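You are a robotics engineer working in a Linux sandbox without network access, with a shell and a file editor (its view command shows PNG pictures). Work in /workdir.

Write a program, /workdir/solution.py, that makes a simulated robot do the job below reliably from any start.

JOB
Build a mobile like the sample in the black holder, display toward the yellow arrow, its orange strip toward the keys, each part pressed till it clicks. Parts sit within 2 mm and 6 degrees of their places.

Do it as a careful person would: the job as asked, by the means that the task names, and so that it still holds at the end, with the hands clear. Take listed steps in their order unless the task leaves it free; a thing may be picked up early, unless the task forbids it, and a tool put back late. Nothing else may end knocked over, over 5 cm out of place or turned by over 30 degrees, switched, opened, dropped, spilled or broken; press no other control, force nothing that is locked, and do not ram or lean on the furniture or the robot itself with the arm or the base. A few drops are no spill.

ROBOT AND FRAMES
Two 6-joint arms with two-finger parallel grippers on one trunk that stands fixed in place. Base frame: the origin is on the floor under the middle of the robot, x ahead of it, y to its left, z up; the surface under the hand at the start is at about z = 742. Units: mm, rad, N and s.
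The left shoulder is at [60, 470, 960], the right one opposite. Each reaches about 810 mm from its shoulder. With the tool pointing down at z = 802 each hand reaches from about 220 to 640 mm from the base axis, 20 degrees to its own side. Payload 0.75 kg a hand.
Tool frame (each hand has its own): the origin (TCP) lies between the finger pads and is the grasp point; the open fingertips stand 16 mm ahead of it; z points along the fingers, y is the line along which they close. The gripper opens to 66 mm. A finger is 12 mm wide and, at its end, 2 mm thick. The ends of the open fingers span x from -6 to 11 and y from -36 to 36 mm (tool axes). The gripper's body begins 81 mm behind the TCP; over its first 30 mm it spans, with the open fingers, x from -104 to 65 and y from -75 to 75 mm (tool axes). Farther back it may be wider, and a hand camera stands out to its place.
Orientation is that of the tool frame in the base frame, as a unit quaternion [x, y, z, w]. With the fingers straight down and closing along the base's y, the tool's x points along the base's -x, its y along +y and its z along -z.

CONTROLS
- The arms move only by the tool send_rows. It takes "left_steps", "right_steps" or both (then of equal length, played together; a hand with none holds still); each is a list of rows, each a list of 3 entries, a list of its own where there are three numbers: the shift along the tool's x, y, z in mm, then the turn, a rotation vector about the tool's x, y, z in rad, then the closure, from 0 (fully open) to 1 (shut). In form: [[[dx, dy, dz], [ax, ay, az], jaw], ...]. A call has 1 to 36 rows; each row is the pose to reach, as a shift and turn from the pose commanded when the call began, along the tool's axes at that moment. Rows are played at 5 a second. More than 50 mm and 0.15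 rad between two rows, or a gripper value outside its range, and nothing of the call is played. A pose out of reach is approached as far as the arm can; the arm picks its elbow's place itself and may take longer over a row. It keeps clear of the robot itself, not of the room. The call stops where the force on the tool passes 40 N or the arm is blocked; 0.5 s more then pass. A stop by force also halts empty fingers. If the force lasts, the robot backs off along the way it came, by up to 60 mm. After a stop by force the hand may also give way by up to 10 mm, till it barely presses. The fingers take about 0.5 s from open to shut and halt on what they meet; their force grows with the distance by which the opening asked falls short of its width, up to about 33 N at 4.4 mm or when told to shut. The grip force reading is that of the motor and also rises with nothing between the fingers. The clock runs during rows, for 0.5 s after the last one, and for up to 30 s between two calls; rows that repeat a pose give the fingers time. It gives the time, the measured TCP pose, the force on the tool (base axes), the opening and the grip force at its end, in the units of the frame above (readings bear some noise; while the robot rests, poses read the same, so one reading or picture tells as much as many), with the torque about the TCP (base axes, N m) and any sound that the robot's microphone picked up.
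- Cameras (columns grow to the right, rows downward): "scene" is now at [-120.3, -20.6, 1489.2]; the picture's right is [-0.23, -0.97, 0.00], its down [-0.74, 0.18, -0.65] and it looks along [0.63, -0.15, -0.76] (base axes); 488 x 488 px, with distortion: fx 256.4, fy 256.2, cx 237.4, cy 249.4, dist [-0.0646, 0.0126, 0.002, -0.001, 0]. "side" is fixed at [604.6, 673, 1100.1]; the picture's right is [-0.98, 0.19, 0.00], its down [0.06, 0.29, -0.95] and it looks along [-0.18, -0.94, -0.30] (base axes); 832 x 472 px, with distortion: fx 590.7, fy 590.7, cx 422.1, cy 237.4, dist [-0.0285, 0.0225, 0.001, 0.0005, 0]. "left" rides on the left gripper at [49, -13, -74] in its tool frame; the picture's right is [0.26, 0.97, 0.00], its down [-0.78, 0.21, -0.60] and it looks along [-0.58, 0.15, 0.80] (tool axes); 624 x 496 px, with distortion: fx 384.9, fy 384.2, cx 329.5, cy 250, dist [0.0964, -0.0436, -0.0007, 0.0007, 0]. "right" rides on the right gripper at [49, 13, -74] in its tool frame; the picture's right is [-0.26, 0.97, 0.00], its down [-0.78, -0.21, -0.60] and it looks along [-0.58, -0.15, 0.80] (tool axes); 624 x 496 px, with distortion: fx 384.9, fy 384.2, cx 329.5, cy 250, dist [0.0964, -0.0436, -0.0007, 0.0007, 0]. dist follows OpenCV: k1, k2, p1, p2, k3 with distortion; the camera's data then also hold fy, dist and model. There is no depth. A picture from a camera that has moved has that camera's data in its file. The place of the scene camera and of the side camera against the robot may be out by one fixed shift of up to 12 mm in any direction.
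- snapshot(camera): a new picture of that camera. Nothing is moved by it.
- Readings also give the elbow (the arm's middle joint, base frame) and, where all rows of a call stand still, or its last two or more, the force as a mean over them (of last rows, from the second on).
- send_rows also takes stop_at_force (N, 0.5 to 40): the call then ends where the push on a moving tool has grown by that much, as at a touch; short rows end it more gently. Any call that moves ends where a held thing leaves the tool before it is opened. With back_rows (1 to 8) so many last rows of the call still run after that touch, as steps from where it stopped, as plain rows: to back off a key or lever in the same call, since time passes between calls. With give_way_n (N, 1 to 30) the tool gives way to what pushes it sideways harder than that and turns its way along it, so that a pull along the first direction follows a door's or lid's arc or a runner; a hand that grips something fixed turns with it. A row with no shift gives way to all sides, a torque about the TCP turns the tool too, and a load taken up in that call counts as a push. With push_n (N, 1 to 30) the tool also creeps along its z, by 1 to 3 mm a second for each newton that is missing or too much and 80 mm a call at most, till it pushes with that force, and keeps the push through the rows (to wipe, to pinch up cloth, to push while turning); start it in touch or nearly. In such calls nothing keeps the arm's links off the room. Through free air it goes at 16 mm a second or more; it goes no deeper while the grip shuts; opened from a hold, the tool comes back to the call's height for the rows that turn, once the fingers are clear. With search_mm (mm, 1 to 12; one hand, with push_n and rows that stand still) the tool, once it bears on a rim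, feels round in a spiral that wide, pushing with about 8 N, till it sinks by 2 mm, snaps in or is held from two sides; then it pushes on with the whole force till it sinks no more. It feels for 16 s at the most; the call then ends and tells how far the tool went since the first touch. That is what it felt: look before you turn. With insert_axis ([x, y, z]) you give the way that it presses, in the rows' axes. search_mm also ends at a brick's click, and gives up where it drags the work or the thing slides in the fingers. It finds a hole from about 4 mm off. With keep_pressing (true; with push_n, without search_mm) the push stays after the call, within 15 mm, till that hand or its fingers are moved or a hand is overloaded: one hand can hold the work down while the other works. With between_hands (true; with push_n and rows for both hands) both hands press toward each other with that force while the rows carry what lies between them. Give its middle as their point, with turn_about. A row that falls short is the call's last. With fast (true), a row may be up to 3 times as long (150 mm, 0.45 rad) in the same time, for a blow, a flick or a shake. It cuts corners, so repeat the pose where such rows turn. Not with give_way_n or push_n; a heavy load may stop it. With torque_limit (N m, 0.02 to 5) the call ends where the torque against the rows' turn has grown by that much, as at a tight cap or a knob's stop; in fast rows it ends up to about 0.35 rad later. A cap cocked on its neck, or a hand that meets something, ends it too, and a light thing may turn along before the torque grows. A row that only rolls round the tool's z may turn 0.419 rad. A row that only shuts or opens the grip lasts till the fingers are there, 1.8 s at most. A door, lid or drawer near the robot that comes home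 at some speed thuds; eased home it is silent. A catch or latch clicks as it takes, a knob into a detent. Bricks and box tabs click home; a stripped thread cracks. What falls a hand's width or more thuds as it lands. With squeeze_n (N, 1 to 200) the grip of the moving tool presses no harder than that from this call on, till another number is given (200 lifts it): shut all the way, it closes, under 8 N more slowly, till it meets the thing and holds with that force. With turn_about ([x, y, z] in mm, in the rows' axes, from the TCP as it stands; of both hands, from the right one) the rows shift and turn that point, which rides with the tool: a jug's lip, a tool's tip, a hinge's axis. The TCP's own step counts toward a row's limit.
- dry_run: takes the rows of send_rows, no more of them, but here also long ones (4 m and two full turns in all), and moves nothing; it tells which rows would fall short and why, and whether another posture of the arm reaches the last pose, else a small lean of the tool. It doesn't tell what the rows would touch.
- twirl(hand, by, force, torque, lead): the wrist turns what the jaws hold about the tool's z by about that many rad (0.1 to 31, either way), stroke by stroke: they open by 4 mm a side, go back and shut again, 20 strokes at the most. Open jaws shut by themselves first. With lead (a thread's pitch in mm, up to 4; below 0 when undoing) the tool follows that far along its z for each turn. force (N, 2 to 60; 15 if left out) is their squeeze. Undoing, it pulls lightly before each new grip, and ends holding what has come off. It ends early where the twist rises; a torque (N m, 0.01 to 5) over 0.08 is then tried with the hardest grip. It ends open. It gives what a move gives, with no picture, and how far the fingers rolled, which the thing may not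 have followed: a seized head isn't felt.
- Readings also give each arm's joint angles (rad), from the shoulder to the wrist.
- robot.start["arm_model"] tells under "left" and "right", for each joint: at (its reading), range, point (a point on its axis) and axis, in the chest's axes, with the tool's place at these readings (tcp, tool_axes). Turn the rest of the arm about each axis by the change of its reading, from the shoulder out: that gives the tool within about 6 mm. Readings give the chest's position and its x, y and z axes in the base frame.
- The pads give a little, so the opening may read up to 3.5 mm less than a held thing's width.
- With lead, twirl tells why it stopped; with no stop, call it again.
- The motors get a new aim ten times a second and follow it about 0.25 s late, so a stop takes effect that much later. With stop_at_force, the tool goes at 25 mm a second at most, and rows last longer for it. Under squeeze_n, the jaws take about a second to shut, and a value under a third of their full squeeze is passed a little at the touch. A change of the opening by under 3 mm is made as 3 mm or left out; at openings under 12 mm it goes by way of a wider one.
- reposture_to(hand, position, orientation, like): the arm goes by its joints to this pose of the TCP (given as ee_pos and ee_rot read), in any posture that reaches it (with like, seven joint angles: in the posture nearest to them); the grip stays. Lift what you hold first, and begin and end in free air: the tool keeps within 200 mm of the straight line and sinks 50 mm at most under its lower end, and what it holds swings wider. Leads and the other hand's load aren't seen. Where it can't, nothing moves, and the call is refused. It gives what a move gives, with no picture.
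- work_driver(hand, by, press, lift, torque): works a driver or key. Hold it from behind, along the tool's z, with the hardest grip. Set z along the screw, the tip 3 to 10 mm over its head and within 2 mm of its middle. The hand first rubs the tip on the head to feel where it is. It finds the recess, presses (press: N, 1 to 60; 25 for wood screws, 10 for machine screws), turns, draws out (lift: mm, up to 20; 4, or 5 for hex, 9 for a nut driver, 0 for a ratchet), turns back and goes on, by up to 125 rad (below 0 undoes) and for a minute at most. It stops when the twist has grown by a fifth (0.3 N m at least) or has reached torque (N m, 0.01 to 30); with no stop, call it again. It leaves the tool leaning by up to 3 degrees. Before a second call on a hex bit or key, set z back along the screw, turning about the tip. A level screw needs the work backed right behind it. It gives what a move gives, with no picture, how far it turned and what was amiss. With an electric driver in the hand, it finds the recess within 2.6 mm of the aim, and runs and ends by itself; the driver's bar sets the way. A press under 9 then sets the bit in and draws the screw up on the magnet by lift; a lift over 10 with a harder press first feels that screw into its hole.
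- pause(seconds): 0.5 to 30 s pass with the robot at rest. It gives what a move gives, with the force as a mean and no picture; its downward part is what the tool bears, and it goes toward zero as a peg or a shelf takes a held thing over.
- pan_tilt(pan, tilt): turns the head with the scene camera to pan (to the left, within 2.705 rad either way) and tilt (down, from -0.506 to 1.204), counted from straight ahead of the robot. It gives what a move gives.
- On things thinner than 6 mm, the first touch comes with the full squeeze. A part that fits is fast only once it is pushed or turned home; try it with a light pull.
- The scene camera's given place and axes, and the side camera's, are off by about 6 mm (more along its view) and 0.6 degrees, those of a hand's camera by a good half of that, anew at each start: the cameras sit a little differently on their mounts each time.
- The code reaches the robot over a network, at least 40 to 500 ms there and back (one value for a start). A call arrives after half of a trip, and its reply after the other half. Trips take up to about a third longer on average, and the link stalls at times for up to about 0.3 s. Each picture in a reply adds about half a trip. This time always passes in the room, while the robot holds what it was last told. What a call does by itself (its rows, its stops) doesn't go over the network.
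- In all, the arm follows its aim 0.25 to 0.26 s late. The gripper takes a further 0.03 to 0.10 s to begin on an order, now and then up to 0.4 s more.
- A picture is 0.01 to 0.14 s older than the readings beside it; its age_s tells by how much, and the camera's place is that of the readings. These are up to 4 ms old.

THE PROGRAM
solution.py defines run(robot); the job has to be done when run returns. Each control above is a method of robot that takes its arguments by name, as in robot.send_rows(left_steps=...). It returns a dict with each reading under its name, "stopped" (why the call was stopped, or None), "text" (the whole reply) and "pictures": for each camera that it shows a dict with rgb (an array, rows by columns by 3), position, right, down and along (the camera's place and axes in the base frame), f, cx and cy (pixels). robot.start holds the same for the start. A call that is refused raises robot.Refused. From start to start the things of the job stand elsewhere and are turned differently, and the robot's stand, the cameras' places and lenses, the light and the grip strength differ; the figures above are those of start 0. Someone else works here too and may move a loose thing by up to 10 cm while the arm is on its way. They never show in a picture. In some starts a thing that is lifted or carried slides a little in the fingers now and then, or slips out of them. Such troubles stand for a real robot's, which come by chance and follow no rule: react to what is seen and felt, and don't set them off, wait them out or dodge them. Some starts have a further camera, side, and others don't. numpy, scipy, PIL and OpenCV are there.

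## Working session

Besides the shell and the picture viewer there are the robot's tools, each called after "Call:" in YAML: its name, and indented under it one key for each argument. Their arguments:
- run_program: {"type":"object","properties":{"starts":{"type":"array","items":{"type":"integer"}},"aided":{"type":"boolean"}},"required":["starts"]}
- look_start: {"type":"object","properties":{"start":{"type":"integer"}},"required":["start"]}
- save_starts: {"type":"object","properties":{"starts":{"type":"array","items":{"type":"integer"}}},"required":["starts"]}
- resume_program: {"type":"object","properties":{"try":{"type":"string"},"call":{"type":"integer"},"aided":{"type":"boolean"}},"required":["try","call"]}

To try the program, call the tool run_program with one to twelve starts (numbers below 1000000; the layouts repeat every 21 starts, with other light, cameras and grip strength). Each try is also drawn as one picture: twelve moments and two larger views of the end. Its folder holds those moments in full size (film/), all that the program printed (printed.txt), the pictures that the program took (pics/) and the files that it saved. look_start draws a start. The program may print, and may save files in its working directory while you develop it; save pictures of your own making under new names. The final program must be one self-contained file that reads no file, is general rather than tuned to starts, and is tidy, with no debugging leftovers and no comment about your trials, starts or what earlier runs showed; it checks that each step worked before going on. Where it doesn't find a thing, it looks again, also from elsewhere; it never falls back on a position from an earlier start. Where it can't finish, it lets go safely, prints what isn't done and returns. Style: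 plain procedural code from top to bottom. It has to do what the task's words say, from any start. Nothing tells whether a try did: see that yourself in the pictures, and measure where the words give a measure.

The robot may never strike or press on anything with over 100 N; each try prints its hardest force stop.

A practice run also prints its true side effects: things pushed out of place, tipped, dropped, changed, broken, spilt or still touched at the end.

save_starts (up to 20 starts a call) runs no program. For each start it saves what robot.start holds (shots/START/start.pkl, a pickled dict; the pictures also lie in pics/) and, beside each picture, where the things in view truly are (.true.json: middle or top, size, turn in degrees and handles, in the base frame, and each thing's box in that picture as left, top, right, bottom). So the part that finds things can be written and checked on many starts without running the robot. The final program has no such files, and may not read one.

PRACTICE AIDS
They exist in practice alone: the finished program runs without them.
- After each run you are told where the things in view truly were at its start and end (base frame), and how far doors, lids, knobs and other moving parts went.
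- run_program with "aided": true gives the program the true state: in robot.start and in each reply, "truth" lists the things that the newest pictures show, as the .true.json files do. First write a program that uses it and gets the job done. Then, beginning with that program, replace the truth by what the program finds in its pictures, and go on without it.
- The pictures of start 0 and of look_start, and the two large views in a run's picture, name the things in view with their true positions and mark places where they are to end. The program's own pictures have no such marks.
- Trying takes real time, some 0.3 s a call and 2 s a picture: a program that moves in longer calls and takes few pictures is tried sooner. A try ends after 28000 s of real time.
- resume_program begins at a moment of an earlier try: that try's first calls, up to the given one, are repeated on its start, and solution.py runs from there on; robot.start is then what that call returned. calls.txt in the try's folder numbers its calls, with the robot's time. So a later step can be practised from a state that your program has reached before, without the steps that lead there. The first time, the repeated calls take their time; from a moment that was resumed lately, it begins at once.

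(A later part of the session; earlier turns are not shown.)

```bash
cd /workdir && ls && wc -l src/*.py && cat src/a_base.py src/b_models.py | cut -c1-200
```

```text
__pycache__
ba.py
bodyfit.py
build.py
calib0.py
dbg.py
dev.py
errfit.py
harness.py
kin.py
pics
plot.py
refit.py
runs
shots
sol.py
solution.py
src
start0
t1.py
t10.py
t11.py
t12.py
t13.py
t14.py
t15.py
t16.py
t2.py
t3.py
t4.py
t5.py
t6.py
t7.py
t8.py
t9.py
tmp
vis.py
  114 src/a_base.py
   93 src/b_models.py
  204 src/c_vision.py
   78 src/d_map.py
  226 src/e_motion.py
  223 src/f_survey.py
  938 total
"""Build a mobile in its holder: body, display, keycaps and cover, each pressed till it clicks.

Poses are 4x4 matrices in mm. The arms' readings are off by fixed joint offsets, so every picture
of a part also goes into a running calibration of the arm that took it.
"""
import base64
import zlib
from types import SimpleNamespace as Record

import cv2
import numpy as np
from scipy import fft
from scipy.spatial.transform import Rotation

# ---------------------------------------------------------------- geometry

X, Y, Z = np.eye(3)


def frame(shift=(0, 0, 0), turn=(0, 0, 0)):
    """Pose (or stack of poses) from a shift and a rotation vector."""
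    shift, turn = np.broadcast_arrays(np.array(shift, float), np.array(turn, float))
    pose = np.zeros(shift.shape[:-1] + (4, 4))
    pose[..., :3, :3] = Rotation.from_rotvec(turn.copy()).as_matrix()
    pose[..., :3, 3] = shift
    pose[..., 3, 3] = 1
    return pose


def step_of(pose):
    """The six numbers that frame() turns into this pose."""
    return np.concatenate([pose[..., :3, 3], Rotation.from_matrix(pose[..., :3, :3]).as_rotvec()], -1)


def step_between(start, end):
    return step_of(np.linalg.inv(start) @ end)


def moved(pose, points):
    return np.asarray(points, float) @ pose[:3, :3].T + pose[:3, 3]


def yaw_of(pose):
    return np.arctan2(pose[1, 0], pose[0, 0])


def distance(one, other):
    return np.linalg.norm(one[:3, 3] - other[:3, 3])


# ---------------------------------------------------------------- the robot

SHOULDER = {"left": (60, 470, 960), "right": (60, -470, 960)}
UPPER_ARM, FOREARM, HAND = 305.85, 300.0, 199.75
JOINTS = ((Z, 0), (Y, 0), (Y, UPPER_ARM), (X, FOREARM), (Y, 0), (X, 0))
FLANGE = frame((HAND, 0, 0), Y * np.pi / 2)
OPEN = 66.0
TIP = np.array([3.3, 0, 16])
FINGER_HULLS = (
    [(-2.5, 0, 16), (9, 0, 16), (9, 1, 16), (-2.5, 1, 16), (-15, 0, -55), (-15, 25, -55), (23, 4, -40), (22, 23, -38)],
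    [(29, 5, -47), (29, 27, -47), (33, 5, -56), (33, 27, -56), (25, 30, -68), (25, 5, -68), (-15, 2, -55),
     (-15, 30, -55)],
)


def forward(hand, joints):
    """Tool pose (or stack of poses) at these joint angles."""
    pose = frame(SHOULDER[hand])
    for index, (axis, length) in enumerate(JOINTS):
        pose = pose @ frame(X * length, joints[..., index, None] * axis)
    return pose @ FLANGE


def inverse(hand, pose):
    """Joint angles for a tool pose, elbow up; out of reach the elbow comes out straight."""
    wrist = pose[:3, 3] - HAND * pose[:3, 2] - SHOULDER[hand]
    bend = np.arccos(np.clip((wrist @ wrist - UPPER_ARM ** 2 - FOREARM ** 2) / (2 * UPPER_ARM * FOREARM), -1, 1))
    waist = np.arctan2(wrist[1], wrist[0])
    lift = (-np.arctan2(wrist[2], np.hypot(wrist[0], wrist[1]))
            - np.arctan2(FOREARM * np.sin(bend), UPPER_ARM + FOREARM * np.cos(bend)))
    rest = (frame(turn=Z * waist) @ frame(turn=Y * (lift + bend))).T @ pose @ np.linalg.inv(FLANGE)
    return np.array([waist, lift, bend, np.arctan2(rest[1, 0], -rest[2, 0]),
                     np.arccos(np.clip(rest[0, 0], -1, 1)), np.arctan2(rest[0, 1], rest[0, 2])])


def read_pose(reading, hand):
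    return frame(reading[hand + "_ee_pos"], Rotation.from_quat(reading[hand + "_ee_rot"]).as_rotvec())


def camera_pose(picture):
    axes = np.array([picture["right"], picture["down"], picture["along"]], float).T
    return frame(picture["position"], Rotation.from_matrix(axes).as_rotvec())


def new_arm(start, hand):
    """State of one arm. Its errors: six joint offsets, then the camera's shift and turn on its mount."""
    pose = read_pose(start, hand)
    return Record(hand=hand, errors=np.zeros(12), mount=np.linalg.inv(pose) @ camera_pose(start["pictures"][hand]),
                  command=pose, joints=inverse(hand, pose), width=start[hand + "_width"], jaw=0.0,
                  way=np.zeros(6), load=None)


def true_mount(arm):
    return arm.mount @ frame(arm.errors[6:9], arm.errors[9:])


def true_tool(arm, joints):
    return forward(arm.hand, joints + arm.errors[:6])


def true_camera(view):
    return true_tool(view.arm, view.joints) @ true_mount(view.arm)


# ---------------------------------------------------------------- the things

MAT_Z = 742.0
MAT, PLATE, BOARD, METAL, BLACK = (50, 125, 135), (55, 60, 68), (60, 115, 75), (200, 205, 210), (30, 32, 36)
ORANGE, YELLOW, RED, SCREEN, SHADE = (225, 115, 40), (235, 210, 35), (190, 90, 100), (140, 165, 150), (50, 80, 85)
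BOARD_Z = 7.4
CAP_SIZE = np.array([15.0, 11.4, 6.6])
KEYPAD = ("call", None, "end", "1", "2", "3", "4", "5", "6", "7", "8", "9", "*", "0", "#")
KEY_PLACES = {key: (16.6 * (index % 3 - 1), -13.0 * (index // 3), BOARD_Z) for index, key in enumerate(KEYPAD) if key}

# The keys' legends in the keypad's order: ink in four shades, 42 by 31 dots at three to the mm, bottom row first.
LEGEND_INK = """
eNrtXIF26yoMQ8r///NrwBhDSRFb1273Neds7W01CGALyyY3pZ0LPA6e1+23veMRfhMVefv68UVvs17ExZU+17uv2+rwXAhbjNvL+Ule8Pzqi1TW/fYx
j/Mj3N6aKQDdwuNE3b5j/snvUnmH87uw7ix/QiZr4UD97Pwk3CWbVWWDPP85Rx5HsNTzFpDWbZ63NSDZIc/vkH3ghsjfzds8x5EdyN7jEmlDLn7F8gq7
99vEj4vkc1bX6WO5r/GOQl7MToHiLGwXIn9qrJiwuj7T/kOLmdcOhdpgjnY6PTuii3uc81H2abSPI93YotG9nsaBiNCemMxiMhJGmlfIvCc70l8zkpW/
K2JA0pFuhsbHpe0ZktUKT1qqczDtPd6nt10RvEAezp9womQjRfOsgkRDZtpvDflaHPAGGNaouWaKjlVXuWx52aU/jrHtR4sL6W6Rvs2KryN8rddxaHgG
ksXGj2LtxDpmf9RcH8EcTB/k/wcJiygFpDG3hDQWpnKLg4c/NmNt7JCRxlKvDxUtUHzAYCtWnG1dr2dFvStecfrddchI7iEpUTb7yV3Zme6MXaslTHLN
Fm5phLLo7qwpckxK9uMP8gKGSvaCK58orRQ0OHM1OhIFeQpwPtpcLE5GhvW9j9A8BNu8zrvGV+cV8ua24i40IqBgS1B6hy/lchNm3c6XY4cWJvR6c23Q
GKKyN8aKd6Ej9FgRv0ZAq534zoYkLubKQCiSYmDFlX02Ulw4J4L8WnkcurQhjUJgL0iz6XNlWOkwIydbuPsmaaK+MU+/H/uAiqeWHdpSiGNC2z4w3sJR
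7rNbOnbTXmi2pRImnlxZx/Oppc1Oddp9EnHizMLu7Yx7/KkZsWIhSWZFuKEuLbnKHZkV+W+wYgKepaB/Raw49fzvmecLkJC2LbNTMVD1+AEa0pNdhSML
jfDwEpz3XoK+2zsLsAqyZRjbiKypAZnYObEzWA7tak2lMqlBe6R9lRVORdb+RyTS0Ls32pCWS29IMsjMXruWADTVFB5iFhCSyg0ZXMU4qNlShmpWV5df
FbmSJUNGWv+/UTn3/QLhd/5BKbz8UVbcixXXG5IaKyY5VsRXYkVBc2FXyFUkCuNZzXW2TRsSJVSsJDJL53ubRjEuZR+Iv4y0pXBkPiFxFyfnNtlizCDI
bTqDMKYpfGJqx2w1nxItXiHZTCvBixndgKEEN/J2mbilxX8CScljZZvfQPah2utp8T44xEWs2MZkWVr2UXbHijE3hfTqQHFTQi9ZMY5dyddxnWOB9btO
G7olg2t9VHXmgj+78zRTJO4aqsi2kpZXBAaka+1cEM86+7C8IuY8X03PjkCkgGyzZKq8HpPI6A7pM28Hf0ryM9fQUzln4eFvJ+SM4WCpR7CNqMp8KGQj
WN2ewt7OZYJrBmuzsDT5KhIgRZRS3UhW0AlvziuWfE5IKpacN7qb+jOxot7FZh3jbcgfKX7Ou5/N3BSJ6cT13fvZIMB3xnmjhfkyO2aqQ2yefVmmkKEf
rhwrgv6HxYQrN48lFHYZyNqQH7G9yNc+jck2orYWMD+TSRf9c0jciAHgs6qWw/WGvKLIYMvzin9WQR9bCnqtJpTKXVOElHPpSi1SR2LMgJZUGdllIzmL
Ki2xaNL04HXvhNdcsq0P3wdqpCcAEarAMWKpMx+RREw0jmI3IGGl6GnOH1m6s4a3rrctjg9JjmC/XUmKcTUp7UVSZURi0NCSWm1Zb8llzOVE6kaJ8YnV
Fry12uJPogQZE/75N/OK+oaprJAsoCEbiPn5+pwivDixjgPdY5+bvQqC0kJAE6WmPdGprlZzsBQkag7Orakd5Bzr2pVFMQtEXJU70pN7fuaknfjJnBmM
LijoQ6npx/k+5F2GW0h9N5Rr0BIng1IOUFLQus3/FQH9nlPcn8P2n+vrm51gPeXhEwgJ42K36llmUUxToojmVNIxlUonco5v1awVrcn1Xp8PBxy4SJvc
j150cOr5htfyI+4OK9ZAEdg7r8hfdjJnM8lIqvapZpYp64oQNq4FOlShpoUPw2E3HYlnBURfQvKtvT8NGUJRqKt5rE1JSTF2on8dDA5pjO/afPfM6a8L
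G+0haA4PuPC+KL+poK+elXnpE3+inG6pMSG26P5iFa6M/9/ARffj87erG5WQ48PH15tBOAxJKXu0OE5e83GlTrCqim4MaXPuuUwjTJ59vkZSQMLPZ9gr
lKju8YTaw6NCmxs3GmYST577bQ8Rug8P9S9a7V78+g82piuN
"""
LEGENDS = dict(zip(KEY_PLACES, np.frombuffer(zlib.decompress(base64.b64decode(LEGEND_INK)), np.uint8)
                   .reshape(-1, 31, 42).astype(np.float32)))


def rounded(x, y, width, length, radius=0.0):
    """Corners of a rounded rectangle, anticlockwise."""
    return [(x + side * (width / 2 - radius) + radius * np.cos(angle),
             y + end * (length / 2 - radius) + radius * np.sin(angle))
            for quarter, (side, end) in enumerate(((1, 1), (-1, 1), (-1, -1), (1, -1)))
            for angle in np.linspace(quarter, quarter + 1, 9) * np.pi / 2]


def outline(corners, z, inside, outside, spacing=2.0, wall=0.0):
    """Samples along a closed outline, a row each: point, tangent, colour step inward, wall.

    wall is the height of a side below the outline that has the inside's colour.
    """
    corners = np.array(list(corners) + [corners[0]], float)
    way = np.r_[0, np.cumsum(np.linalg.norm(np.diff(corners, axis=0), axis=1))]
    count = int(way[-1] / spacing)
    stops = (np.arange(count) + 0.5) * way[-1] / count
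    here, ahead = (np.c_[np.interp(stops + lead, way, corners[:, 0]), np.interp(stops + lead, way, corners[:, 1]),
                         np.full(count, z)] for lead in (0, 0.01))
    colour = np.subtract(inside, outside)
    return np.c_[here, (ahead - here) * 100, np.tile(np.r_[colour / np.linalg.norm(colour), wall], (count, 1))]


EDGES = {
    "holder": np.vstack([outline(rounded(0, 0, 91, 171, 6), 8, PLATE, MAT, 3.5, wall=8),
                         outline([(-11, 72.8), (11, 72.8), (0, 84)], 8.3, YELLOW, PLATE, 1)]),
    "body": np.vstack([outline(rounded(0, 16.5, 24, 4.4, 0.8), BOARD_Z + 0.3, ORANGE, BOARD),
                       outline(rounded(0, 61, 16, 5.3, 1), BOARD_Z, YELLOW, BOARD, 1.5),
                       outline(rounded(0, 0, 6.6, 4.7, 1.5), 14, BLACK, METAL)]
                      + [outline(rounded(x, y, 6.3, 6.3, 3.15), z, METAL, BOARD) for x, y, z in KEY_PLACES.values()]),
    "display": np.vstack([outline(rounded(0, 2.25, 41.5, 31.5, 1.2), 4, SCREEN, BLACK, 1.5),
                          outline(rounded(0, -17.2, 24.7, 4.5, 0.8), 4, ORANGE, BLACK, 1)]),
    "cover": np.vstack([outline(rounded(0, 0, 58, 132, 6), 5, RED, SHADE, 3),
                        outline(rounded(0, -26.1, 51.3, 66.7), 5, SHADE, RED, 3),
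                        outline(rounded(0, 35.95, 40.8, 31), 5, SHADE, RED)]),
}
SIZES = {"holder": (91, 171, 8), "body": (58, 132, BOARD_Z), "display": (46, 40, 4), "cover": (58, 132, 5),
         "cap": CAP_SIZE}
REST_HEIGHT = {"display": 11.0}
SEATS = {"body": (0, 0, 12), "display": (0, 34, BOARD_Z), **KEY_PLACES, "cover": (0, 0, BOARD_Z)}


def finger_edges(arm):
    """The open fingers' outline in the tool's frame, as the hand's camera sees it."""
    rows = []
    for side in (-1, 1):
        beside_camera = side * arm.mount[1, 3] > 0
        corners = np.array([(16.0, 9, -13.7), (8.6, 0, 16.3), (-2.3, 0, 16.8), (-4.9, 0, -13.2)] if beside_camera
                           else [(15.9, 9, -14.3), (8.7, 0, 15.7), (-1.6, 0, 15.6), (-7.8, 0, -14.4)])
        corners = ((corners + Y * arm.width / 2) * (1, side, 1))[::side]
        for start, end in zip(corners, corners[1:]):
            rest = np.r_[(end - start) / np.linalg.norm(end - start), -0.3, -0.68, -0.68, 0]
            rows += [np.r_[start + share * (end - start), rest] for share in np.linspace(0.1, 0.9, 16)]
    return np.array(rows)
```

```bash
cd /workdir && cat src/e_motion.py src/f_survey.py
```

```text
# ---------------------------------------------------------------- room to move

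JOINT_RANGE = np.array([(-2.5, 2.5), (-1.75, 0.9), (0.45, 2.6), (-1.5, 1.5), (0.3, 2.1), (-2.92, 2.92)])
GRIPPER_POINTS = np.array([(x, y, z) for x in np.linspace(-104, 65, 7) for y in np.linspace(-75, 75, 6)
                           for z in (-81, -111)]
                          + [(x, y, -62) for x in (40, 72) for y in (-35, 0, 35)]
                          + [(x, y, -200) for x in (-50, 50) for y in (-50, 50)])
FINGER_POINTS = np.array([(x, y, z) for z, low, high, thick in ((16, -2.5, 9.2, 2.5), (8, -4, 11, 6), (0, -5, 13, 9),
                                                                (-20, -9, 18, 16), (-50, -15, 33, 27))
                          for x in (low, (low + high) / 2, high) for y in (0, thick)])


def box(pose, low, high):
    return np.linalg.inv(pose @ frame(np.add(low, high) / 2)), np.subtract(high, low) / 2


def part_box(part, pose):
    """The room a part takes, with the display's rest and the body's fixed key."""
    width, length, height = SIZES[part.kind]
    if part.kind == "display" and not part.seated:
        return [box(pose, (-23, -20, 0), (23, 20, height)), box(pose, (-40, -15, -11), (40, 15, 0))]
    boxes = [box(pose, (-width / 2, -length / 2, 0), (width / 2, length / 2, height))]
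    return boxes + ([box(pose, (-7.5, -5.7, 0), (7.5, 5.7, 14))] if part.kind == "body" else [])


def furniture(job):
    """Boxes for the robot's deck and, once the holder is known, for what stands about it."""
    boxes = [box(np.eye(4), (-400, -700, 775), (187, 700, 840))]
    if job.holder.place:
        holder = pose_of(job.holder.place)
        slope = holder @ frame((0, 150, 0), X * np.radians(52))
        boxes += [box(slope, (-50, 0, -90), (50, 180, 16)), box(holder, (-900, 345, 0), (900, 900, 900)),
                  box(holder, (415, 200, 0), (900, 345, 170))]
    return boxes


def obstacles(job, without=None):
    boxes = [one for part in [job.holder, *job.parts.values()] if part.place and part is not without
             for one in part_box(part, pose_of(part.place))]
    if job.holder.place:
        boxes += [box(pose_of(job.holder.place), (x, y, 0), (x + 22, y + 25, 22)) for x in (-34.5, 12.5)
                  for y in (-72, 47)]
    return boxes


def gap(points, boxes):
    """Least distance of the points from the boxes; below 0 inside one."""
    poses, halves = np.array([one[0] for one in boxes]), np.array([one[1] for one in boxes])
    beyond = abs(points @ poses[:, :3, :3].transpose(0, 2, 1) + poses[:, None, :3, 3]) - halves[:, None]
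    return (np.linalg.norm(beyond.clip(0), axis=2) + beyond.max(2).clip(None, 0)).min()


def hand_points(tool, width):
    fingers = FINGER_POINTS + Y * width / 2
    return moved(tool, np.vstack([GRIPPER_POINTS, fingers, fingers * (1, -1, 1)]))


def load_points(part, pose):
    width, length, _ = SIZES[part.kind]
    return moved(pose, [(x * width, y * length, 0) for x in (-0.5, 0.5) for y in (-0.5, -0.25, 0, 0.25, 0.5)])


def tool_pose(point, heading, lean, held=TIP):
    """Tool pose that puts its point held at the given point, camera side toward the heading.

    With lean above 0 the fingers point toward the heading, and the camera looks more from above.
    """
    return frame(point, Z * heading) @ frame(turn=Y * -lean) @ frame(turn=X * np.pi) @ frame(-np.asarray(held))


def joints_for(arm, tool):
    """The joint readings at which the tool truly has this pose."""
    return inverse(arm.hand, tool) - arm.errors[:6]


def within_range(joints):
    return ((joints > JOINT_RANGE[:, 0]) & (joints < JOINT_RANGE[:, 1])).all()


def tool_now(arm):
    return true_tool(arm, arm.joints)


def raised(pose, height):
    return frame(Z * height) @ pose


# ---------------------------------------------------------------- motion

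FRICTION = np.array([3.5, 10, 10, 2.5, 1.5, 5.5]) / 1000


class Trouble(Exception):
    """A step did not work out; the text says which."""


def sag(joints):
    """How far the joints come to rest below their command under the arm's weight."""
    upper, fore = np.cos(joints[1]), np.cos(joints[1] + joints[2])
    return np.array([0, 16 + 23 * upper - 11 * fore, 23 * fore - 12, 0, 0, 0]) / 1000


def take_reading(job, reply):
    job.reply = reply
    for arm in job.arms.values():
        arm.joints, arm.width = inverse(arm.hand, read_pose(reply, arm.hand)), reply[arm.hand + "_width"]


def anchor(job, arm):
    """Give the arm an absolute command, so that later rows count from a known pose."""
    arm.command = forward(arm.hand, arm.joints - sag(arm.joints))
    take_reading(job, job.robot.reposture_to(hand=arm.hand, position=arm.command[:3, 3].tolist(),
                                             orientation=Rotation.from_matrix(arm.command[:3, :3]).as_quat().tolist()))


def play(job, arm, waypoints, pace=40.0, rest=0, **options):
    """Command the joints through these waypoints, at most pace mm a row, and hold the last for rest rows."""
    poses, joints = [], inverse(arm.hand, arm.command)
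    for waypoint in waypoints:
        for count in range(1, 200):
            leg = forward(arm.hand, np.linspace(joints, waypoint, count + 1))
            shifts, turns = np.linalg.norm(step_between(leg[:-1], leg[1:]).reshape(-1, 2, 3), axis=2).max(0)
            if shifts < pace and turns < 0.14:
                break
        poses.extend(leg[1:])
        joints = waypoint
    poses += poses[-1:] * rest
    for chunk in np.array_split(np.array(poses), (len(poses) + 19) // 20):
        rows = [[step[:3].tolist(), step[3:].tolist(), arm.jaw] for step in step_between(arm.command, chunk)]
        take_reading(job, job.robot.send_rows(**{arm.hand + "_steps": rows}, **options))
        arm.command = chunk[-1]
        if job.reply["stopped"]:
            arm.command = read_pose(job.reply, arm.hand)
            raise Trouble(f"the {arm.hand} arm was stopped: {job.reply['stopped']}")


def drive(job, arm, waypoints, **options):
    """Go through these joint readings, allowing for sag and friction."""
    commands = []
    for before, joints in zip([arm.joints, *waypoints], waypoints):
        arm.way = np.clip((joints - before) / 0.002, -1, 1)
        commands.append(joints - sag(joints) + arm.way * FRICTION)
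    play(job, arm, commands, **options)


def travel(job, arm, goal, **options):
    """Go to these joint readings, lifting the arm at the shoulder wherever it would pass too low."""
    tall, low = furniture(job)[:2], obstacles(job) or furniture(job)

    def room(joints):
        tool = true_tool(arm, joints)
        points = hand_points(tool, OPEN)
        if arm.load:
            points = np.vstack([points, load_points(arm.load.part, tool @ arm.load.pose)])
        return min(points[:, 2].min() - job.mat_z - 8, gap(points, tall) - 8, gap(points, low))

    span = abs(goal - arm.joints) / (0.06, 0.06, 0.1, 0.13, 0.13, 0.13)
    path = np.linspace(arm.joints, goal, int(span.max()) + 2)
    wanted = np.interp(range(len(path)), [0, 0.9, len(path) - 1.9, len(path) - 1], [-99, 22, 22, -99])
    lifts = np.array([next((lift for lift in np.arange(0, 0.6, 0.015) if room(joints - lift * np.eye(6)[1]) > least), 0.6)
                      for joints, least in zip(path, wanted)])
    stops = np.arange(len(path))
    path[:, 1] -= (lifts - 0.05 * abs(stops - stops[:, None])).max(1)
    drive(job, arm, [*path, goal], **options)


def move_to(job, arm, tool, **options):
    """Go a short way straight to this true tool pose."""
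    drive(job, arm, [joints_for(arm, tool)], **options)


def set_opening(job, arm, width, rows=3):
    arm.jaw = float(np.clip(1 - width / OPEN, 0, 1))
    play(job, arm, [inverse(arm.hand, arm.command)], rest=rows)


def point_slopes(arm, point):
    """How a point of the tool (3 rows) and the tool's yaw (1 row) change with each joint."""
    tools = true_tool(arm, arm.joints + np.vstack([np.zeros(6), 1e-5 * np.eye(6)])) @ frame(point)
    turns = Rotation.from_matrix(tools[1:, :3, :3] @ tools[0, :3, :3].T).as_rotvec()
    return np.vstack([(tools[1:, :3, 3] - tools[0, :3, 3]).T, turns[:, 2]]) / 1e-5


def miss_of(arm, tool, point):
    now = tool_now(arm)
    return np.r_[moved(tool, point) - moved(now, point), yaw_of(tool @ np.linalg.inv(now))]


def trim(job, arm, tool, point, tolerance, tries=8):
    """Bring a point of the tool, and the tool's yaw, to where this pose has them.

    Waist and elbow stick too much for small steps, so the shoulder and the wrist make them.
    """
    fine, stuck = [1, 3, 4, 5], np.zeros(6)
    for _ in range(tries):
        miss = miss_of(arm, tool, point)
        job.robot.note("trim", (arm.hand, miss, arm.joints, inverse(arm.hand, arm.command), arm.way.copy()))
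        if (abs(miss) < tolerance).all():
            return True
        slopes, step = point_slopes(arm, point), np.zeros(6)
        step[fine] = np.linalg.solve(slopes[:, fine], miss)
        matters = (abs(slopes * step) > 0.4 * np.array(tolerance)[:, None]).any(0)
        way = np.sign(step) * matters
        way[1] = way[1] or arm.way[1] * 0.7
        before = arm.joints
        command = inverse(arm.hand, arm.command) + 0.85 * step * matters + (way - arm.way + way * stuck) * FRICTION
        arm.way = way
        play(job, arm, [command], rest=1)
        stuck = 0.3 * (matters & ((arm.joints - before) * way < 0.25 * abs(step)))
    return (abs(miss_of(arm, tool, point)) < tolerance).all()


def park(job, arm):
    side = np.sign(SHOULDER[arm.hand][1])
    goal = joints_for(arm, tool_pose((330, 400 * side, 990), np.pi, 0))
    if abs(goal - arm.joints).max() > 0.1:
        travel(job, arm, goal)


def take_arm(job, arm):
    """Clear the way for this arm."""
    for other in job.arms.values():
        if other is not arm:
            park(job, other)


# ---------------------------------------------------------------- finding the parts

LOOSE_PLAY = (10, 10, 20, 0.1, 0.1, 0.1)
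CLOSE_PLAY = (2, 2, 1, 0.01, 0.01, 0.03)
CLEAR_RAY = np.array([0, -0.27, 0.963])


def new_part(name):
    return Record(name=name, kind="cap" if name in KEY_PLACES else name, place=None, seated=False, seen=None)


def look(job, arm):
    return new_view(arm, job.robot.snapshot(camera=arm.hand)["pictures"][arm.hand])


def sightings_of(job, arm):
    return [one for one in job.sightings if one.arm is arm and one.place]


def sight_fingers(job, view):
    """Tie the camera to the open fingertips."""
    arm = view.arm
    fit = fit_edges(view, finger_edges(arm), np.linalg.inv(true_mount(arm)), (4, 4, 4, 0.01, 0.01, 0.01),
                    (7, 3, 1, 1), masked=False)
    if fit.share > 0.8:
        job.sightings.append(new_sighting(view, fit, "fingers", None))
        calibrate(job)


def on_bench(job, point):
    """Whether a point lies where loose parts can be: on the mat and not behind the sample in this view."""
    if not job.holder.place:
        return True
    x, y, _ = moved(np.linalg.inv(pose_of(job.holder.place)), point)
    return abs(x) < 430 and -230 < y < 345 and point[0] > 150


def blocked(job, view, point):
    """Whether the sample's stand or the robot's deck lies between the camera and the point."""
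    return gap(np.linspace(point, true_camera(view)[:3, 3], 30), furniture(job)[:2]) < 3


def visible_edges(job, view, part):
    """The part's edge model without what the parts seated on it hide."""
    edges = EDGES[part.kind]
    if part.kind != "body":
        return edges
    eye = moved(np.linalg.inv(pose_of(part.place)), true_camera(view)[:3, 3])
    covers = [(SEATS[other.name], SIZES[other.kind]) for other in job.parts.values()
              if other.seated and other.kind in ("cap", "display")] + [((0, 0, BOARD_Z), CAP_SIZE)]
    hidden = np.zeros(len(edges), bool)
    for seat, size in covers:
        for height in np.linspace(0, size[2], 4):
            share = (seat[2] + height - edges[:, 2:3]) / (eye[2] - edges[:, 2:3])
            crossing = edges[:, :3] + share * (eye - edges[:, :3])
            hidden |= (abs(crossing - seat)[:, :2] < np.array(size[:2]) / 2 + 0.7).all(1) & (edges[:, 2] < 13)
    return edges[~hidden]


def cap_fit(view, pose):
    """A cap's matched pose in the form that fit_edges gives."""
    pose = np.linalg.inv(true_camera(view)) @ pose
    points = np.array([(x, y, CAP_SIZE[2]) for x in (-4, 4) for y in (-3, 3)] * 2)
    _, slopes = pixel_slopes(view, pose, points, np.repeat(np.eye(2), 4, axis=0))
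    return Record(pose=pose, evidence=np.linalg.qr(np.c_[slopes, np.zeros(8)], mode="r")[:6])


def search_part(job, view, part, centre, size):
    """Search a square of the mat for one of the large parts."""
    camera, edges = true_camera(view), EDGES[part.kind]
    heights = (-20, 0, 20) if len(sightings_of(job, view.arm)) < 3 else (0,)
    level = job.mat_z + REST_HEIGHT.get(part.kind, 0)
    fits = [fit_edges(view, edges, np.linalg.inv(camera) @ search_edges(view, edges, np.r_[centre[:2], level + height], size),
                      LOOSE_PLAY, (8, 4, 2, 1, 1)) for height in heights]
    fits = [fit for fit in fits if fit and fit.share > 0.86 and fit.seen > (0.55 if part.place else 0.77)]
    fits = [fit for fit in fits for pose in [camera @ fit.pose]
            if pose[2, 2] > 0.97 and on_bench(job, pose[:3, 3]) and not blocked(job, view, pose[:3, 3])]
    return max(fits, key=lambda fit: fit.seen, default=None)


def find_large(job, view, part):
    """A fit of the holder, body, display or cover in this picture, or None."""
    camera = true_camera(view)
    if not part.place:
        ray = camera[:3, :3] @ CLEAR_RAY
        return search_part(job, view, part, camera[:3, 3] + ray * (job.mat_z - camera[2, 3]) / ray[2], 500)
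    guess, edges = np.linalg.inv(camera) @ pose_of(part.place), visible_edges(job, view, part)
    if in_sight(view, moved(guess, edges[:, :3])).mean() < (0.2 if part.seated else 0.55):
        return None
    fit = fit_edges(view, edges, guess, CLOSE_PLAY, (2, 1, 1))
    if fit and fit.share > 0.85:
        return fit
    return None if part.seated else search_part(job, view, part, part.place.numbers, 260)


def find_caps(job, view):
    """Fits of the keycaps that can be read in this picture, by key."""
    camera, found = true_camera(view), {}
    taken = [one for part in (job.holder, job.parts["body"]) if part.place for one in part_box(part, pose_of(part.place))]
    for spot in cap_spots(view, job.mat_z):
        if (np.linalg.norm(spot - camera[:3, 3]) < 350 and on_bench(job, spot) and not blocked(job, view, spot)
                and (not taken or gap(spot[None], taken) > 0)):
            match = read_cap(view, spot)
            if match.score > 0.87 and match.lead > 0.025 and not job.parts[match.key].seated:
                found[match.key] = cap_fit(view, match.pose)
    for part in job.parts.values():
        if part.kind == "cap" and part.seated:
            corners = load_points(part, pose_of(part.place) @ frame(Z * CAP_SIZE[2]))
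            if in_sight(view, moved(np.linalg.inv(camera), corners)).all():
                match = fit_cap(view, pose_of(part.place), part.name)
                if match.score > 0.9:
                    found[part.name] = cap_fit(view, match.pose)
    return found


def level_place(job, view, fit, part):
    pose = true_camera(view) @ fit.pose
    pose[2, 3] = job.mat_z + REST_HEIGHT.get(part.kind, 0)
    return new_place(job, pose)


def observe(job, arm):
    """Take a picture and enter what it shows into the map; a part that lies elsewhere now gets a new place."""
    view = look(job, arm)
    if arm.width > OPEN - 1 and sum(one.arm is arm and not one.place for one in job.sightings) < 2:
        sight_fingers(job, view)
    carried = arm.load.part if arm.load else None
    found = [(part, find_large(job, view, part)) for part in [job.holder, *job.parts.values()]
             if part.kind != "cap" and part is not carried and (part.place or not carried)]
    found = [(part, fit) for part, fit in found if fit]
    if len(sightings_of(job, arm)) >= 2:
        found += [(job.parts[key], fit) for key, fit in find_caps(job, view).items() if job.parts[key] is not carried]
    entries = [(part, fit, new_sighting(view, fit, part.kind, part.place or level_place(job, view, fit, part)))
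               for part, fit in found]
    job.sightings += [sighting for _, _, sighting in entries]
    calibrate(job, 5 if len(sightings_of(job, arm)) < 25 else 2)
    strays = [entry for entry in entries if entry[2].misfit > 9 and not entry[0].seated]
    for part, fit, sighting in strays:
        sighting.place = level_place(job, view, fit, part)
    if strays:
        calibrate(job)
    for part, _, sighting in entries:
        if sighting.misfit > 9:
            job.sightings.remove(sighting)
        else:
            part.place, part.seen = sighting.place, view
    job.robot.note("observe", [(part.name, round(sighting.misfit, 1)) for part, _, sighting in entries])
    return view


def view_joints(job, arm, point, reach, novelty=0.0):
    """Joint readings for a steep look at the point from reach mm, or None.

    With novelty, wrist postures that the calibration has not seen yet are preferred.
    """
    known = np.array([one.joints for one in sightings_of(job, arm)] + [np.full(6, 9.0)])
    boxes, choices = furniture(job), []
    for heading in np.radians(np.arange(0, 360, 15)):
        for lean in np.radians((-10, 5, 18, 32)):
            tool = tool_pose(point, heading, lean, moved(true_mount(arm), CLEAR_RAY * reach))
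            joints = joints_for(arm, tool)
            points = hand_points(tool, OPEN)
            if within_range(joints) and gap(points, boxes) > 40 and points[:, 2].min() > job.mat_z + 45:
                fresh = np.linalg.norm((known - joints) * (1, 1, 1, 2, 2, 0.7), axis=1).min()
                cost = 3 * (lean - 0.3) ** 2 + 0.1 * abs(joints - arm.joints).max() - novelty * min(fresh, 1.5)
                choices.append((cost, joints))
    return min(choices, key=lambda choice: choice[0])[1] if choices else None


def look_at(job, arm, point, reach, novelty=0.0):
    joints = view_joints(job, arm, point, reach, novelty)
    if joints is None:
        return None
    take_arm(job, arm)
    arm.jaw = arm.jaw if arm.load else 0.0
    travel(job, arm, joints, rest=2)
    return observe(job, arm)


def nearest_arms(job, point):
    return sorted(job.arms.values(), key=lambda arm: np.linalg.norm(np.subtract(SHOULDER[arm.hand], point)))


def find_holder(job):
    for x, y in ((450, 0), (450, -70), (430, 70), (520, 0), (370, 0), (450, -150), (430, 150)):
        for arm in job.arms.values():
            look_at(job, arm, (x, y, job.mat_z), 340, 0.5)
            if job.holder.place:
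                return
    raise Trouble("the holder was not found")


def calibrate_arm(job, arm):
    """Look at the holder and its surroundings in varied postures."""
    for reach in (320, 300, 260, 230, 200, 280, 250, 300):
        look_at(job, arm, job.holder.place.numbers[:3], reach, 1.0)
        if len({one.joints.tobytes() for one in sightings_of(job, arm)}) >= 5:
            return
    raise Trouble(f"the {arm.hand} camera did not see enough to calibrate its arm")


def survey(job, wanted, about=None):
    """Look over the mat, nearest to the given point first, till the wanted parts all have a place."""
    holder = pose_of(job.holder.place)
    about = holder[:3, 3] if about is None else about
    grid = moved(holder, [(x, y, 0) for x in np.arange(-380, 381, 40) for y in np.arange(-180, 301, 40)])
    grid = grid[[point[0] > 200 and gap(point[None], furniture(job)) > 10 for point in grid]]
    looks = np.zeros(len(grid))
    while any(not part.place for part in wanted) and looks.min() < 2:
        busy = min(job.arms.values(), key=lambda arm: abs(tool_now(arm)[1, 3]))
        crossing = np.array([nearest_arms(job, point)[0] is not busy for point in grid])
        index = np.argmin(np.linalg.norm(grid - about, axis=1) + 150 * crossing + 1000 * looks)
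        outward = (grid[index] - about) / max(np.linalg.norm(grid[index] - about), 100) * 50
        view = look_at(job, nearest_arms(job, grid[index])[0], grid[index] + outward, 290, 0.5)
        covered = np.arange(len(grid)) == index
        if view:
            camera = true_camera(view)
            covered |= np.all([in_sight(view, moved(np.linalg.inv(camera), grid + offset))
                               for offset in (25 * X, -25 * X, 25 * Y, -25 * Y)]
                              + [np.linalg.norm(grid - camera[:3, 3], axis=1) < 335], axis=0)
        looks += covered
```

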